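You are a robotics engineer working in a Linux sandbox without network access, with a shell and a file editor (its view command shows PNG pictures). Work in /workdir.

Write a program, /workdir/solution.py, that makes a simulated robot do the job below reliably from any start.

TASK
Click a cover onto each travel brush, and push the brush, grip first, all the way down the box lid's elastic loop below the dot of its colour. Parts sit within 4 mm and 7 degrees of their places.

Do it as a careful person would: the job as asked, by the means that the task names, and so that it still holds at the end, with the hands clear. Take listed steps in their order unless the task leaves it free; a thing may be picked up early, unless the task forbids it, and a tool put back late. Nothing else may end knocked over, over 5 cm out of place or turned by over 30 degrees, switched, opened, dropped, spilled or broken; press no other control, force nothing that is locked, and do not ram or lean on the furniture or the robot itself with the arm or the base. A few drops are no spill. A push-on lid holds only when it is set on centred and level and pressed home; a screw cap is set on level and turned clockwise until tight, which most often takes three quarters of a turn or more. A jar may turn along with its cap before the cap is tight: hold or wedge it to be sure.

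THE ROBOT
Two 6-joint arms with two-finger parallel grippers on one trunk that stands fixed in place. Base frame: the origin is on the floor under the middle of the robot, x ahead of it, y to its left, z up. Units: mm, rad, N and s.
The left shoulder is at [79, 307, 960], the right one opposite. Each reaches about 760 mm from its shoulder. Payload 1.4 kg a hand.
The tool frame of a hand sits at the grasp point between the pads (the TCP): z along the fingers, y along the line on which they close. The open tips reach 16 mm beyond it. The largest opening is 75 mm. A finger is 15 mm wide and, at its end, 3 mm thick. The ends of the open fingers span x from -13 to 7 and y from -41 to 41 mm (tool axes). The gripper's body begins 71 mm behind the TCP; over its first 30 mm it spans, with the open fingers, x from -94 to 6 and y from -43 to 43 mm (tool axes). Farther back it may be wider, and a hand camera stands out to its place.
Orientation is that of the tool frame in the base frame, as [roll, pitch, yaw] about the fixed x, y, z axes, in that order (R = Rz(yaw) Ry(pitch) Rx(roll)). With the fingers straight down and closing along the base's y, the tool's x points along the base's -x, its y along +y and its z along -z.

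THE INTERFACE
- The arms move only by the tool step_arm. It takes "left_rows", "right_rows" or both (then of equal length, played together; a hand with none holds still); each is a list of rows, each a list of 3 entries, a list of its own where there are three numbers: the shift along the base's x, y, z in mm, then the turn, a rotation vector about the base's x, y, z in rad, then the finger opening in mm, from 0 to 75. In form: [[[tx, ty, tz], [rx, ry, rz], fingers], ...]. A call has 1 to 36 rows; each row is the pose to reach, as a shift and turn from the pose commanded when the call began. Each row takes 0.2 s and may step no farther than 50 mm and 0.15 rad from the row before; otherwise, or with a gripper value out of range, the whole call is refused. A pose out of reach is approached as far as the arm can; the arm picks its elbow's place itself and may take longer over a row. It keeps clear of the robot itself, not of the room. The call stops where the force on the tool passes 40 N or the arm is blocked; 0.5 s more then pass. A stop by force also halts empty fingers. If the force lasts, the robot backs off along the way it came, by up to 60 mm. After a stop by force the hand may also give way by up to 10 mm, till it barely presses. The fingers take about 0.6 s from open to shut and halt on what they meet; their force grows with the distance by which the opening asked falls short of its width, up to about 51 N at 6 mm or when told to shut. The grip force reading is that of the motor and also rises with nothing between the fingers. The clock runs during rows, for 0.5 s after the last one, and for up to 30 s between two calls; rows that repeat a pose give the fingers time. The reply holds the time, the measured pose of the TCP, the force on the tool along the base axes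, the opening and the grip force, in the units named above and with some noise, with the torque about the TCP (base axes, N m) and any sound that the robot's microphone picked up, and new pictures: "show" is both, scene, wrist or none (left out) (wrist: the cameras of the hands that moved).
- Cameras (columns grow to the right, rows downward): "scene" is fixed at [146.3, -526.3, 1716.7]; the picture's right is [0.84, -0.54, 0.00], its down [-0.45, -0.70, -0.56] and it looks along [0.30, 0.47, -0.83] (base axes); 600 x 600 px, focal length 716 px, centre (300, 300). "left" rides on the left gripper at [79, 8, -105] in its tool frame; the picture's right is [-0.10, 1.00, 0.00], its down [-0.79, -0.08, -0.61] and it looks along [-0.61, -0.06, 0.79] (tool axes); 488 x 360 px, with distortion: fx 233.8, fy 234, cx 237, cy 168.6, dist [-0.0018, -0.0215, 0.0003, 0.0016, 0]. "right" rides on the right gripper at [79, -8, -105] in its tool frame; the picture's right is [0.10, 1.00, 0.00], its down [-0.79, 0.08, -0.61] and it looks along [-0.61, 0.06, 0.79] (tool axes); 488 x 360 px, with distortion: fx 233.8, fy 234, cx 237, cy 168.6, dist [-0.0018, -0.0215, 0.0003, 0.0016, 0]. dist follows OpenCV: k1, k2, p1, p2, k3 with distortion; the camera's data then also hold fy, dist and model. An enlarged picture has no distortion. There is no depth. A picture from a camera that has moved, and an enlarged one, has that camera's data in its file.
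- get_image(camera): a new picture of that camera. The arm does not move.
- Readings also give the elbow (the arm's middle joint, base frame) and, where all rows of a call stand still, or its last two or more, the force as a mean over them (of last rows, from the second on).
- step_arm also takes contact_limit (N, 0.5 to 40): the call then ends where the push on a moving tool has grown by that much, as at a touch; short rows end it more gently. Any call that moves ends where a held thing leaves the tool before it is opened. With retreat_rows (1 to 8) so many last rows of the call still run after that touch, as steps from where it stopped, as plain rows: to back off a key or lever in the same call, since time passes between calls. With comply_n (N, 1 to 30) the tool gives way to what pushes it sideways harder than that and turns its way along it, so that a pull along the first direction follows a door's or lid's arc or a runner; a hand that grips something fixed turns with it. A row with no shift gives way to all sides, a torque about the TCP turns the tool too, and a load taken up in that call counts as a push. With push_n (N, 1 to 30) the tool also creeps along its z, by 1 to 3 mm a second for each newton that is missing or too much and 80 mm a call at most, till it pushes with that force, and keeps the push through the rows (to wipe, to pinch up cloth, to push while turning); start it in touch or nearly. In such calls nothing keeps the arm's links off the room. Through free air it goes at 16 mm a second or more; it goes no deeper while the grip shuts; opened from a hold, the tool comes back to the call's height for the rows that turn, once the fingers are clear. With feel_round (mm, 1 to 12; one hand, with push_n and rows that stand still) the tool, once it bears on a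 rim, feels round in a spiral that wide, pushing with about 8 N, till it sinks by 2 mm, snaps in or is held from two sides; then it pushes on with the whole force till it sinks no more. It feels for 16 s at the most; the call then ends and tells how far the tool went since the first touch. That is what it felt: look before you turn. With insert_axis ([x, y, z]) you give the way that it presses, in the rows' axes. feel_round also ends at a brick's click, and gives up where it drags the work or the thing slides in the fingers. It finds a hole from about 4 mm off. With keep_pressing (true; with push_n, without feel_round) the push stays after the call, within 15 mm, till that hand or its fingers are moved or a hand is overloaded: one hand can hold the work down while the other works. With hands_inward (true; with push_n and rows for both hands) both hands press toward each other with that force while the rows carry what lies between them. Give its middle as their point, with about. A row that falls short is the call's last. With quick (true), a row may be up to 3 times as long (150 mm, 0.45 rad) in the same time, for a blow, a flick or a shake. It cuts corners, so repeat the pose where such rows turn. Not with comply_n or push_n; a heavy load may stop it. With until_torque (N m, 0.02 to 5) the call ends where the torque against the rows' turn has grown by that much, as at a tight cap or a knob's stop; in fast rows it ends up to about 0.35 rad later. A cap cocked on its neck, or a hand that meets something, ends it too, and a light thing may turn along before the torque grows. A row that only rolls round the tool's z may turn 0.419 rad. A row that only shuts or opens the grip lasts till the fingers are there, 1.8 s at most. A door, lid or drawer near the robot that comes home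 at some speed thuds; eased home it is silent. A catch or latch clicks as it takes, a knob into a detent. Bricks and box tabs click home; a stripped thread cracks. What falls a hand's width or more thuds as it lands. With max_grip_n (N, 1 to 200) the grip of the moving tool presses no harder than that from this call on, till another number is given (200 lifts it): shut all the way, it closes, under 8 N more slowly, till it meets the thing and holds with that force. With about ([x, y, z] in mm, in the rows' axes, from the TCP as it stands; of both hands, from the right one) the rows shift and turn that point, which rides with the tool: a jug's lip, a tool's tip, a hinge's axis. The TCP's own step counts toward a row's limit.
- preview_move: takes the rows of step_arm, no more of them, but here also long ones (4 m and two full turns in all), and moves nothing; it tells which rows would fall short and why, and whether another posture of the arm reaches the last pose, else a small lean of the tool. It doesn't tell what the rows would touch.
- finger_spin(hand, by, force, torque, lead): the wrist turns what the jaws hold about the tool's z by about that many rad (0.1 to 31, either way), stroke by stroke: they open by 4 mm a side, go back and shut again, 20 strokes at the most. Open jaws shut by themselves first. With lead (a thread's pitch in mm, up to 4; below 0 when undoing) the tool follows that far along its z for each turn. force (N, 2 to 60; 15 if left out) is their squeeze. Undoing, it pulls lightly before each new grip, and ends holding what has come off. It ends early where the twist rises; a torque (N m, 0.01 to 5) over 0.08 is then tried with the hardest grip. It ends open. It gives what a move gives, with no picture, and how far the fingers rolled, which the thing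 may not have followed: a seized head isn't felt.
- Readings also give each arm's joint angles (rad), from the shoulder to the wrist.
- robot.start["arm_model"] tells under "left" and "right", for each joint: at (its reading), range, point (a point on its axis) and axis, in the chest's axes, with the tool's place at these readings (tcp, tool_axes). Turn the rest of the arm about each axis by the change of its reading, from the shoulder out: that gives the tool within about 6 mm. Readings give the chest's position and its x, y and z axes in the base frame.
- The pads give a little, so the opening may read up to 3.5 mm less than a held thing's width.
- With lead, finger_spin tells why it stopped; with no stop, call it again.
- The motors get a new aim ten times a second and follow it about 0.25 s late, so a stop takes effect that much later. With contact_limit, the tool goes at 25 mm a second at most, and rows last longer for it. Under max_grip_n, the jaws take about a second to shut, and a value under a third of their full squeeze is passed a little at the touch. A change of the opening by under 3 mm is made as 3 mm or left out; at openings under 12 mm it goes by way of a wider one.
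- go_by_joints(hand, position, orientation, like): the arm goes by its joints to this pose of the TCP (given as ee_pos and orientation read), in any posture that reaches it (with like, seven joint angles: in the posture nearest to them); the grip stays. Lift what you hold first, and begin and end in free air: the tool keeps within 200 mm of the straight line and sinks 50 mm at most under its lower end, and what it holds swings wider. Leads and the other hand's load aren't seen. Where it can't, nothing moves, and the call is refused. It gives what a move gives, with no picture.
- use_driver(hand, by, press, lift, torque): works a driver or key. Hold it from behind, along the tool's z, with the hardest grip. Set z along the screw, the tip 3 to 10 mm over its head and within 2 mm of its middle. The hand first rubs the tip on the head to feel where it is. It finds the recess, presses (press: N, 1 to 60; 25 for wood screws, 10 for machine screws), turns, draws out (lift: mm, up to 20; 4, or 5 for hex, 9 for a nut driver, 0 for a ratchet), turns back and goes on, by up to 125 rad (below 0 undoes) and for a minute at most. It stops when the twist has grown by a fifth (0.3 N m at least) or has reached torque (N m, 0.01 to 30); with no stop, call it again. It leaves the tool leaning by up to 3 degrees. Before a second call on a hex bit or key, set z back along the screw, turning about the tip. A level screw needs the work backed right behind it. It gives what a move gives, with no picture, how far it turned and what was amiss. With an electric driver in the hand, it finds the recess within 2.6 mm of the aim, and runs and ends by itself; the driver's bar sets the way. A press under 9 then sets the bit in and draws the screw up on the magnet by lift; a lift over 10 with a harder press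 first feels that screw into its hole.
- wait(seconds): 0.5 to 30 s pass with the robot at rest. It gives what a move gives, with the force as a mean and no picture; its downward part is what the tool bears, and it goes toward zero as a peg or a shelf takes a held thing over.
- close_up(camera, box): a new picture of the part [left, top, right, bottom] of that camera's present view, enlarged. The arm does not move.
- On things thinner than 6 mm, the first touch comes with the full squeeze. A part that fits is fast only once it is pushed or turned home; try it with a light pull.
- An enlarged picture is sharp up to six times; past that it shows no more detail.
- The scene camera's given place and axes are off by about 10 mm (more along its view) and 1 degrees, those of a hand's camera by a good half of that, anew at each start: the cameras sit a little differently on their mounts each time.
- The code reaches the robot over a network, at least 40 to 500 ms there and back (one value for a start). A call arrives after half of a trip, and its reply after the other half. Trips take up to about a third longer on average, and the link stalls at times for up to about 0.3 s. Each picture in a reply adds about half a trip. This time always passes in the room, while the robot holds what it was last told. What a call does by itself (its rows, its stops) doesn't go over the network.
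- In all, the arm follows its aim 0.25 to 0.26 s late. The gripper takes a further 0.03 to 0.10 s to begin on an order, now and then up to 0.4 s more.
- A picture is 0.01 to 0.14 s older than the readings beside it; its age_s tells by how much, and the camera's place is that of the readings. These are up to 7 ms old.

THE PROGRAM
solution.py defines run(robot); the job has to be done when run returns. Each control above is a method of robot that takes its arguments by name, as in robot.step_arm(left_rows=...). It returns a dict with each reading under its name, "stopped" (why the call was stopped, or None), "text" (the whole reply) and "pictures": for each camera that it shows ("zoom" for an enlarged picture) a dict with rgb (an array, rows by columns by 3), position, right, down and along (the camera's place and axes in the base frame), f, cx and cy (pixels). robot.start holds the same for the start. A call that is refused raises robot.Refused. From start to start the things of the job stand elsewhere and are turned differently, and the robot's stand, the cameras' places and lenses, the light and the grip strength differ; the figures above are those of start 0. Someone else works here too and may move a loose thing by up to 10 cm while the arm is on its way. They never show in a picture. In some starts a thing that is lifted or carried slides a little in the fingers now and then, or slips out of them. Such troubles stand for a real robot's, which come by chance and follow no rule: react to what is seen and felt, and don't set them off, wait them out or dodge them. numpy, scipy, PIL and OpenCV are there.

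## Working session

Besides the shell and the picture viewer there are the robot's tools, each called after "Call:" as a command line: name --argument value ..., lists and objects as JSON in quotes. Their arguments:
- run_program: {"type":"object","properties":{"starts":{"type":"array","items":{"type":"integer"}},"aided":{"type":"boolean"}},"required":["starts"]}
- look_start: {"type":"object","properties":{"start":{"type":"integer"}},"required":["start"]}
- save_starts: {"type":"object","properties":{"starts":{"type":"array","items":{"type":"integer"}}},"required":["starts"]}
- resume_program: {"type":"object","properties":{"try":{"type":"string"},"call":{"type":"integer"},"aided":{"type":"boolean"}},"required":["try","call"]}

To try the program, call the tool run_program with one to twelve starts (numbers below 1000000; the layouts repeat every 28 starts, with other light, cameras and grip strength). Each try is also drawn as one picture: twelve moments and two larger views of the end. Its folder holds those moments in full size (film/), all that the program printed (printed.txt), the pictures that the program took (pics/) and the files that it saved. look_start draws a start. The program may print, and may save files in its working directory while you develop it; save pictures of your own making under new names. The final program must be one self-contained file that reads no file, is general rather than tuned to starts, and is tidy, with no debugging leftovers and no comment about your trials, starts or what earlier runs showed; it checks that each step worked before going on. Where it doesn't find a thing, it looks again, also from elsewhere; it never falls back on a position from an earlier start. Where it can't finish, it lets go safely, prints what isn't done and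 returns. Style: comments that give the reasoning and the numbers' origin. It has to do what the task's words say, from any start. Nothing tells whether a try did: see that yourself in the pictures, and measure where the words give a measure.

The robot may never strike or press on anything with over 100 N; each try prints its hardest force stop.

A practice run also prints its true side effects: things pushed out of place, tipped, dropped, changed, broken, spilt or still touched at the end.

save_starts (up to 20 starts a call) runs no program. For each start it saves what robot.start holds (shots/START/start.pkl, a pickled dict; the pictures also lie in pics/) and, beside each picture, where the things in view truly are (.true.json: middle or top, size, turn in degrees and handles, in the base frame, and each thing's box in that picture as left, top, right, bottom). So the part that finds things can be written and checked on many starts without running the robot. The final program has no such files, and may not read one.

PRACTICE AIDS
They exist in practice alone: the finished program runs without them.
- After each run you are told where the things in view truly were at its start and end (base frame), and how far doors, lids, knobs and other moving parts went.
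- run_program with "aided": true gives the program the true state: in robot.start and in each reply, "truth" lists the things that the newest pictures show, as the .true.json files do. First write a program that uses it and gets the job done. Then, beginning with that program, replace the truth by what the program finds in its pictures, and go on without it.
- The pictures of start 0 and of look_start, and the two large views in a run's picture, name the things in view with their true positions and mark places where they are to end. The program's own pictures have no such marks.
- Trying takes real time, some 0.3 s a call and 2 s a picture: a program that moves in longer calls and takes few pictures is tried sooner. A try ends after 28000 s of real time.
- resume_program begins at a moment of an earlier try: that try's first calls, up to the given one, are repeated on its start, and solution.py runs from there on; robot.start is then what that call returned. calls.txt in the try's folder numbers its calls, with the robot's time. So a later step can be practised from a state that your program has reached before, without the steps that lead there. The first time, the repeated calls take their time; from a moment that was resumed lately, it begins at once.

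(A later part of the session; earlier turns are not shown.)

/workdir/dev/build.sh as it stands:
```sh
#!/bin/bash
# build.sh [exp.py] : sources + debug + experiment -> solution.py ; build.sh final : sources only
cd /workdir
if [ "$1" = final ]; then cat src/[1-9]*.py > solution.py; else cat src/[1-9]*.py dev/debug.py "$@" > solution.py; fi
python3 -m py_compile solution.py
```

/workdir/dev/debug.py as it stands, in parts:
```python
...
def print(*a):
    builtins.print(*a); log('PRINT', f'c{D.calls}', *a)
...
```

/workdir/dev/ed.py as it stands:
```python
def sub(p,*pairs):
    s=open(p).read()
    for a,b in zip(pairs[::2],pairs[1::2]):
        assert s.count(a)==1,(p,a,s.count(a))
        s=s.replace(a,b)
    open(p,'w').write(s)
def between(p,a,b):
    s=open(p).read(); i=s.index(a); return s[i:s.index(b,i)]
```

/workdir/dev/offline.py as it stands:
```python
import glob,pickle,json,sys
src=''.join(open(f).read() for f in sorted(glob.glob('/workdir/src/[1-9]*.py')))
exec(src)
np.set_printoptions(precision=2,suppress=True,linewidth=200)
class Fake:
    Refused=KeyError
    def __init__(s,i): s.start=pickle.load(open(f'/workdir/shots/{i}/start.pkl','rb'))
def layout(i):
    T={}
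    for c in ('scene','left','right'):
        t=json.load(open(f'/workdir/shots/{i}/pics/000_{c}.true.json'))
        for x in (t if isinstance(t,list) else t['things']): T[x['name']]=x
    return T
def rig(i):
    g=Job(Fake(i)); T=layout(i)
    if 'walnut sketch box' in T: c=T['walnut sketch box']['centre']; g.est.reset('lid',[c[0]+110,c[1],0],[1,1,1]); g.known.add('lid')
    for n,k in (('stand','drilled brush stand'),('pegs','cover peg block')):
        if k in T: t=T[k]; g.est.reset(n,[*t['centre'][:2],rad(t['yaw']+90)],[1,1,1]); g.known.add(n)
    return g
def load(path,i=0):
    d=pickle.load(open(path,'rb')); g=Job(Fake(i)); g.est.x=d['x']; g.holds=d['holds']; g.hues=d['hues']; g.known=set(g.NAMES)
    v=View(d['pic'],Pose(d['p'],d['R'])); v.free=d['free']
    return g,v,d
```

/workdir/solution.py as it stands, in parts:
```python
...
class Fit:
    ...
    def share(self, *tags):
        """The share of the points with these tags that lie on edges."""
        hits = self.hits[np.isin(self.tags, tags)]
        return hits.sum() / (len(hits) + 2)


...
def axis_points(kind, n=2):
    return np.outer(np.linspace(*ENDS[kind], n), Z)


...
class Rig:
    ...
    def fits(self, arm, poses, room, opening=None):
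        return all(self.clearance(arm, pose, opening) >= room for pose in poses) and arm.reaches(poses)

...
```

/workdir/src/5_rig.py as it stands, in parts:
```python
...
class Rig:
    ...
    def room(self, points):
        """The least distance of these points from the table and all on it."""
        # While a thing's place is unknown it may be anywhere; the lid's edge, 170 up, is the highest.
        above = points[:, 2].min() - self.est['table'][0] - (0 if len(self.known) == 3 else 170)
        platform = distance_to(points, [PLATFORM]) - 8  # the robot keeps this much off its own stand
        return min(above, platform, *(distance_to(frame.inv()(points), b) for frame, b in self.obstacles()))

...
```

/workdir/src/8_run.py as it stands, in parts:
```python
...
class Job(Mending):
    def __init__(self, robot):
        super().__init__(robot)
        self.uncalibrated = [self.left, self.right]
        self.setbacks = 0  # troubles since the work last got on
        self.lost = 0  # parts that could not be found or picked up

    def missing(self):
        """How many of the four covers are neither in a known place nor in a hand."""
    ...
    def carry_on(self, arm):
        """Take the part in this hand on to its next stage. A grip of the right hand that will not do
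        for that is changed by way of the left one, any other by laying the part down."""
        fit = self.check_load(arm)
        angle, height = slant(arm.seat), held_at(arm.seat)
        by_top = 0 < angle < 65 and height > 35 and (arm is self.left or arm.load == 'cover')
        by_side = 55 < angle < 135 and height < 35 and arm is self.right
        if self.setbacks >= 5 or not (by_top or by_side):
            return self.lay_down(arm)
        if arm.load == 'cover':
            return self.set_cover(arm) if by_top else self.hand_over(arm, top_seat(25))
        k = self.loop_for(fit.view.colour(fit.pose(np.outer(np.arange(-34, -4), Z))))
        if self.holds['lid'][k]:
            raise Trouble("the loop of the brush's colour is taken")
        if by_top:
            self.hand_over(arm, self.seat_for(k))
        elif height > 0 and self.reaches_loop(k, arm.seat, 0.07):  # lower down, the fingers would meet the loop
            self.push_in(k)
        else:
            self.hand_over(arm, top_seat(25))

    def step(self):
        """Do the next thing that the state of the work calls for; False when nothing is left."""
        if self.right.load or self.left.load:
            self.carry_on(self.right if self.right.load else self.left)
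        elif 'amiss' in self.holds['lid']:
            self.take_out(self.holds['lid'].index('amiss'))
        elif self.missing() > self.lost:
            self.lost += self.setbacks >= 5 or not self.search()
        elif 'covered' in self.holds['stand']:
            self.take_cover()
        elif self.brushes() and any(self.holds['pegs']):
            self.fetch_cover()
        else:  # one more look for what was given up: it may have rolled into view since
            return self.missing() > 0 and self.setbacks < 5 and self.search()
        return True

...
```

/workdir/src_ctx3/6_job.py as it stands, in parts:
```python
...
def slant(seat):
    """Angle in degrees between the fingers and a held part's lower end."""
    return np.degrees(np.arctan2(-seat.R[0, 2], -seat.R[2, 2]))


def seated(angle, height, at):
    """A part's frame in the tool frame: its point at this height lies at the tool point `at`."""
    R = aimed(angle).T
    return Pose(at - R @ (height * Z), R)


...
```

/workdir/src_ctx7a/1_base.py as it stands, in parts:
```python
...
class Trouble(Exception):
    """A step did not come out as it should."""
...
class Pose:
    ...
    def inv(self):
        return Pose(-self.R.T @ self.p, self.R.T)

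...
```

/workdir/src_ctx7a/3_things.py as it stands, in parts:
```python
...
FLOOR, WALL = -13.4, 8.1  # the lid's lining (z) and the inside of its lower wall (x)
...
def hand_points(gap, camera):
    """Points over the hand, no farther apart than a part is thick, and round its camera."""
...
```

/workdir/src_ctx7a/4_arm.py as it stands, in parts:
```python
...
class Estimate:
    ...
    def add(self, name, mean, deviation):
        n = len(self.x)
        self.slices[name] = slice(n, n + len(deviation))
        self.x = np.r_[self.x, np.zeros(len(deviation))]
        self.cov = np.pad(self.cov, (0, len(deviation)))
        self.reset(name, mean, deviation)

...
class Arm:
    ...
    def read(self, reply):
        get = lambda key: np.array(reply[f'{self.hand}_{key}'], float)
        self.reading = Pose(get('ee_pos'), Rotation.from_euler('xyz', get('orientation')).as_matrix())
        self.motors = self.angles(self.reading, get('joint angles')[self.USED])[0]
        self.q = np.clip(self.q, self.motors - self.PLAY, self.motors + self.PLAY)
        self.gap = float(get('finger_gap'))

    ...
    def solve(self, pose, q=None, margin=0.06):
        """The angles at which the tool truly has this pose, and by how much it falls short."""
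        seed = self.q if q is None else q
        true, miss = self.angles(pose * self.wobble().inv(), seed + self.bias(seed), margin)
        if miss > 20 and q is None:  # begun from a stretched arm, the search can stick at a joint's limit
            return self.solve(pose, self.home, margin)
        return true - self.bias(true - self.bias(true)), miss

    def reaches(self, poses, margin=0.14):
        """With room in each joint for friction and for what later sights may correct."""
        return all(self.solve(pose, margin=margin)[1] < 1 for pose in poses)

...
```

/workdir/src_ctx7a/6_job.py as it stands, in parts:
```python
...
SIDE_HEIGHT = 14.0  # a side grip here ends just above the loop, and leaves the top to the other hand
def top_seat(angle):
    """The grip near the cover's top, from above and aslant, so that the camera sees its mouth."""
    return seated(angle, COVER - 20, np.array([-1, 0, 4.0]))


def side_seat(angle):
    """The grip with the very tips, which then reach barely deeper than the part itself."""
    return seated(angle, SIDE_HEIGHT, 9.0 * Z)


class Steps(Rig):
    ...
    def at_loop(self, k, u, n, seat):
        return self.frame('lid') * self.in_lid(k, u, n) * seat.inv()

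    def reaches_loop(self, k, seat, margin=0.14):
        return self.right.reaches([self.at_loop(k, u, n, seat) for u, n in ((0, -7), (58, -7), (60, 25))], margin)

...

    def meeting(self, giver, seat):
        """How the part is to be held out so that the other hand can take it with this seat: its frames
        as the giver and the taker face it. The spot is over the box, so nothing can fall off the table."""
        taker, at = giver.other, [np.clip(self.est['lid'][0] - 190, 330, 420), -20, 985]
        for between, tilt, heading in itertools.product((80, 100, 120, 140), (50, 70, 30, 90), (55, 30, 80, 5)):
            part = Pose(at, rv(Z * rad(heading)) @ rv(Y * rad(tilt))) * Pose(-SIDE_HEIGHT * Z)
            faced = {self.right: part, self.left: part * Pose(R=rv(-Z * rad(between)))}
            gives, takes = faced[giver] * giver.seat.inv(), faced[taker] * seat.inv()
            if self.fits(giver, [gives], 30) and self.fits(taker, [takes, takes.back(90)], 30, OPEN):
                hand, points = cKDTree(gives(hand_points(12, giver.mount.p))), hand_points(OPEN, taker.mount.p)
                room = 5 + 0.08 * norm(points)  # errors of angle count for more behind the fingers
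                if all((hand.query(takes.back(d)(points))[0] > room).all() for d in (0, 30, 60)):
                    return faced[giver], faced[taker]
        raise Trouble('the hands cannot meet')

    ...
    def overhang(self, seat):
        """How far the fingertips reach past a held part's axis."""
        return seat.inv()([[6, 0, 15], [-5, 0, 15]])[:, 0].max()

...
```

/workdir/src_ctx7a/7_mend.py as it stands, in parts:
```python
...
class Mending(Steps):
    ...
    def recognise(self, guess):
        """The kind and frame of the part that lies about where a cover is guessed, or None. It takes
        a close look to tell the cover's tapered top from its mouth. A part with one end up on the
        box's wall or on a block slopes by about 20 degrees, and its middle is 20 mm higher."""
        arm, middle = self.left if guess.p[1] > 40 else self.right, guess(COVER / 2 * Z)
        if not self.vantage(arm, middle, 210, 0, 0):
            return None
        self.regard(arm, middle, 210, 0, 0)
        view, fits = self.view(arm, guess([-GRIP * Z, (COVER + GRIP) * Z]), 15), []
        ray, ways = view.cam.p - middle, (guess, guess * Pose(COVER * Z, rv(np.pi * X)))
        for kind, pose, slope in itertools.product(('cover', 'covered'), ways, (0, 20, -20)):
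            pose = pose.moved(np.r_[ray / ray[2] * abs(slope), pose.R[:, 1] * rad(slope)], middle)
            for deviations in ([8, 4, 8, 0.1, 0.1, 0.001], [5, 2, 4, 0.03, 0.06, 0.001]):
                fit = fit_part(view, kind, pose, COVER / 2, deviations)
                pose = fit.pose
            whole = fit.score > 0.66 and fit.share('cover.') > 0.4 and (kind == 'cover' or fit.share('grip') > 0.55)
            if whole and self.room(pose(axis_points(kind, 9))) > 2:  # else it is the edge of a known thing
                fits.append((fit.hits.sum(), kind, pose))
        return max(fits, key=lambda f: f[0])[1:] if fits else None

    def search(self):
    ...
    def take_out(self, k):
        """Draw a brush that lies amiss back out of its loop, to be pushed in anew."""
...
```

```bash
cd /workdir && cat > /tmp/p3.py <<'E'
exec(open('dev/ed.py').read())
sub('src/6_job.py',
between('src/6_job.py',"    def reaches_loop(","    def meeting("),
'''    def reaches_loop(self, k, seat, spare=0):
        return self.right.reaches([self.at_loop(k, u, n, seat) for u, n in ((0, -7), (48 + spare, -7), (50 + spare, 20))])

    def seat_for(self, k):
        """The side grip for loop k: the nearer the box, the steeper the right hand's fingers may be.
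        It leaves 2 degrees and 10 mm of reach to spare, twice what a hand-over may be off by."""
        for angle in range(90, 123, 4):
            if self.reaches_loop(k, side_seat(angle - 2), 10):
                return side_seat(angle)
        raise Trouble('the loop is out of reach')

''')
sub('src/8_run.py',"self.reaches_loop(k, arm.seat, 0.07)","self.reaches_loop(k, arm.seat)")
E
python3 /tmp/p3.py && cat > /tmp/t2.py <<'E'
exec(open('/workdir/dev/offline.py').read())
seen=set()
for i in range(28):
    g=rig(i); key=tuple(g.est['lid'][:2])
    if key in seen: continue
    seen.add(key); a=g.right; out=[]
    for k in range(4):
        a.q=a.solve(g.PARK['right'])[0]
        s=g.seat_for(k); ang=slant(s)
        g.left.load='covered'; ok=True
        for t in (20,30,40):
            g.left.seat=top_seat(t)
            try: given,taken=g.meeting(g.left,s)
            except Trouble: ok=False
        a.q=a.solve(taken*s.inv())[0]
        worst=all(g.reaches_loop(k,seated(ang+da,SIDE_HEIGHT+dh,(9+dz)*Z)) for da in (-3,3) for dh in (-4,4) for dz in (-1.5,1.5))
        pts=hand_points(12,a.mount.p); pts=pts[pts[:,2]<-10]
        out.append('%3.0f %s%s room %.0f'%(ang,'M' if ok else '-','R' if worst else '-',g.room(g.at_loop(k,WALL,-6,s)(pts))))
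    print(i,np.array(key),' | '.join(out))
g=rig(25); g.left.load='covered'
for ang in (114,118,122):
    s=side_seat(ang); pts=hand_points(24,g.right.mount.p); pts=pts[pts[:,2]<-10]
    r=[]
    for t in (20,30,40):
        g.left.seat=top_seat(t)
        try: g.meeting(g.left,s); r.append(1)
        except Trouble: r.append(0)
    print(ang,r,g.overhang(s),g.room(g.at_loop(3,WALL,-5,s)(pts)))
E
python3 /tmp/t2.py
```

```text
0 [ 550. -140.]  90 MR room 22 |  90 MR room 27 |  90 MR room 27 |  94 MR room 22
1 [ 450. -140.]  90 MR room -79 |  90 MR room -79 |  90 MR room -79 |  90 MR room -79
2 [400.  10.]  90 MR room 22 |  90 MR room 27 |  90 MR room 27 |  90 MR room 22
3 [550. -40.]  94 MR room 22 |  98 MR room 24 | 102 MR room 23 | 106 MR room 20
4 [500.  10.]  90 MR room -79 |  94 MR room -81 |  98 MR room -91 | 102 MR room -100
5 [450.  10.]  90 MR room 22 |  90 MR room 27 |  90 MR room 27 |  94 MR room 22
8 [550. -90.]  90 MR room 22 |  94 MR room 26 |  94 MR room 26 |  98 MR room 21
10 [450.  60.]  90 MR room -79 |  90 MR room -79 |  98 MR room -91 | 106 MR room -110
11 [ 400. -140.]  90 MR room 22 |  90 MR room 27 |  90 MR room 27 |  90 MR room 22
14 [500. -40.]  90 MR room 22 |  90 MR room 27 |  90 MR room 27 |  94 MR room 22
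16 [450. -40.]  90 MR room 22 |  90 MR room 27 |  90 MR room 27 |  90 MR room 22
17 [400. -90.]  90 MR room 22 |  90 MR room 27 |  90 MR room 27 |  90 MR room 22
25 [550.  10.]  98 MR room 21 | 102 MR room 23 | 110 MR room 19 | 114 MR room 18
27 [600. -90.] 102 MR room 20 | 102 MR room 23 | 106 MR room 21 | 110 MR room 19
114 [1, 1, 1] 7.921692604310408 16.513242513495808
118 [1, 1, 1] 8.114514933868907 15.333584085801151
122 [1, 1, 1] 8.267804162337786 14.063693781837532
```

```bash
cd /workdir && python3 - <<'E'
exec(open('/workdir/dev/offline.py').read())
print({i:len(rig(i).known) for i in (0,1,4,10)})
E
cat > /tmp/p4.py <<'E'
exec(open('dev/ed.py').read())
sub('src/8_run.py',
"""        if self.right.load or self.left.load:
            self.carry_on(""",
"""        amiss = [k for k in range(4) if self.holds['lid'][k] == 'amiss' and self.redos[k] > 0]
        if self.right.load or self.left.load:
            self.carry_on(""",
"""        elif 'amiss' in self.holds['lid']:
            self.take_out(self.holds['lid'].index('amiss'))
""",
"""        elif amiss:
            self.redos[amiss[0]] -= 1
            self.take_out(amiss[0])
""",
"""# parts that could not be found or picked up
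""",
"""# parts that could not be found or picked up
        self.redos = [3] * 4  # left for each loop; after that its brush is better left where it lies
""")
sub('src/7_mend.py',
"""            whole = fit.score > 0.66 and fit.share('cover.') > 0.4 and (kind == 'cover' or fit.share('grip') > 0.55)
            if whole and self.room(pose(axis_points(kind, 9))) > 2:  # else it is the edge of a known thing
                fits.append((fit.hits.sum(), kind, pose))
        return max(fits, key=lambda f: f[0])[1:] if fits else None
""",
"""            if fit.score > 0.66 and fit.share('cover.') > 0.4 and (kind == 'cover' or fit.share('grip') > 0.55):
                fits.append((fit.hits.sum(), kind, pose))
        if not fits:
            return None
        _, kind, pose = max(fits, key=lambda f: f[0])
        free = self.room(pose(axis_points(kind, 16))) > 2  # else it is in a loop, or the edge of a known thing
        return (kind, pose) if free else None
""")
E
python3 /tmp/p4.py && dev/build.sh final && cp solution.py /tmp/solution_final_b.py && cp -r src src_ctx7b && md5sum solution.py
```

```text
{0: 3, 1: 2, 4: 2, 10: 2}
2fec3018f70152a1f1a3a942902d97c3  solution.py
```

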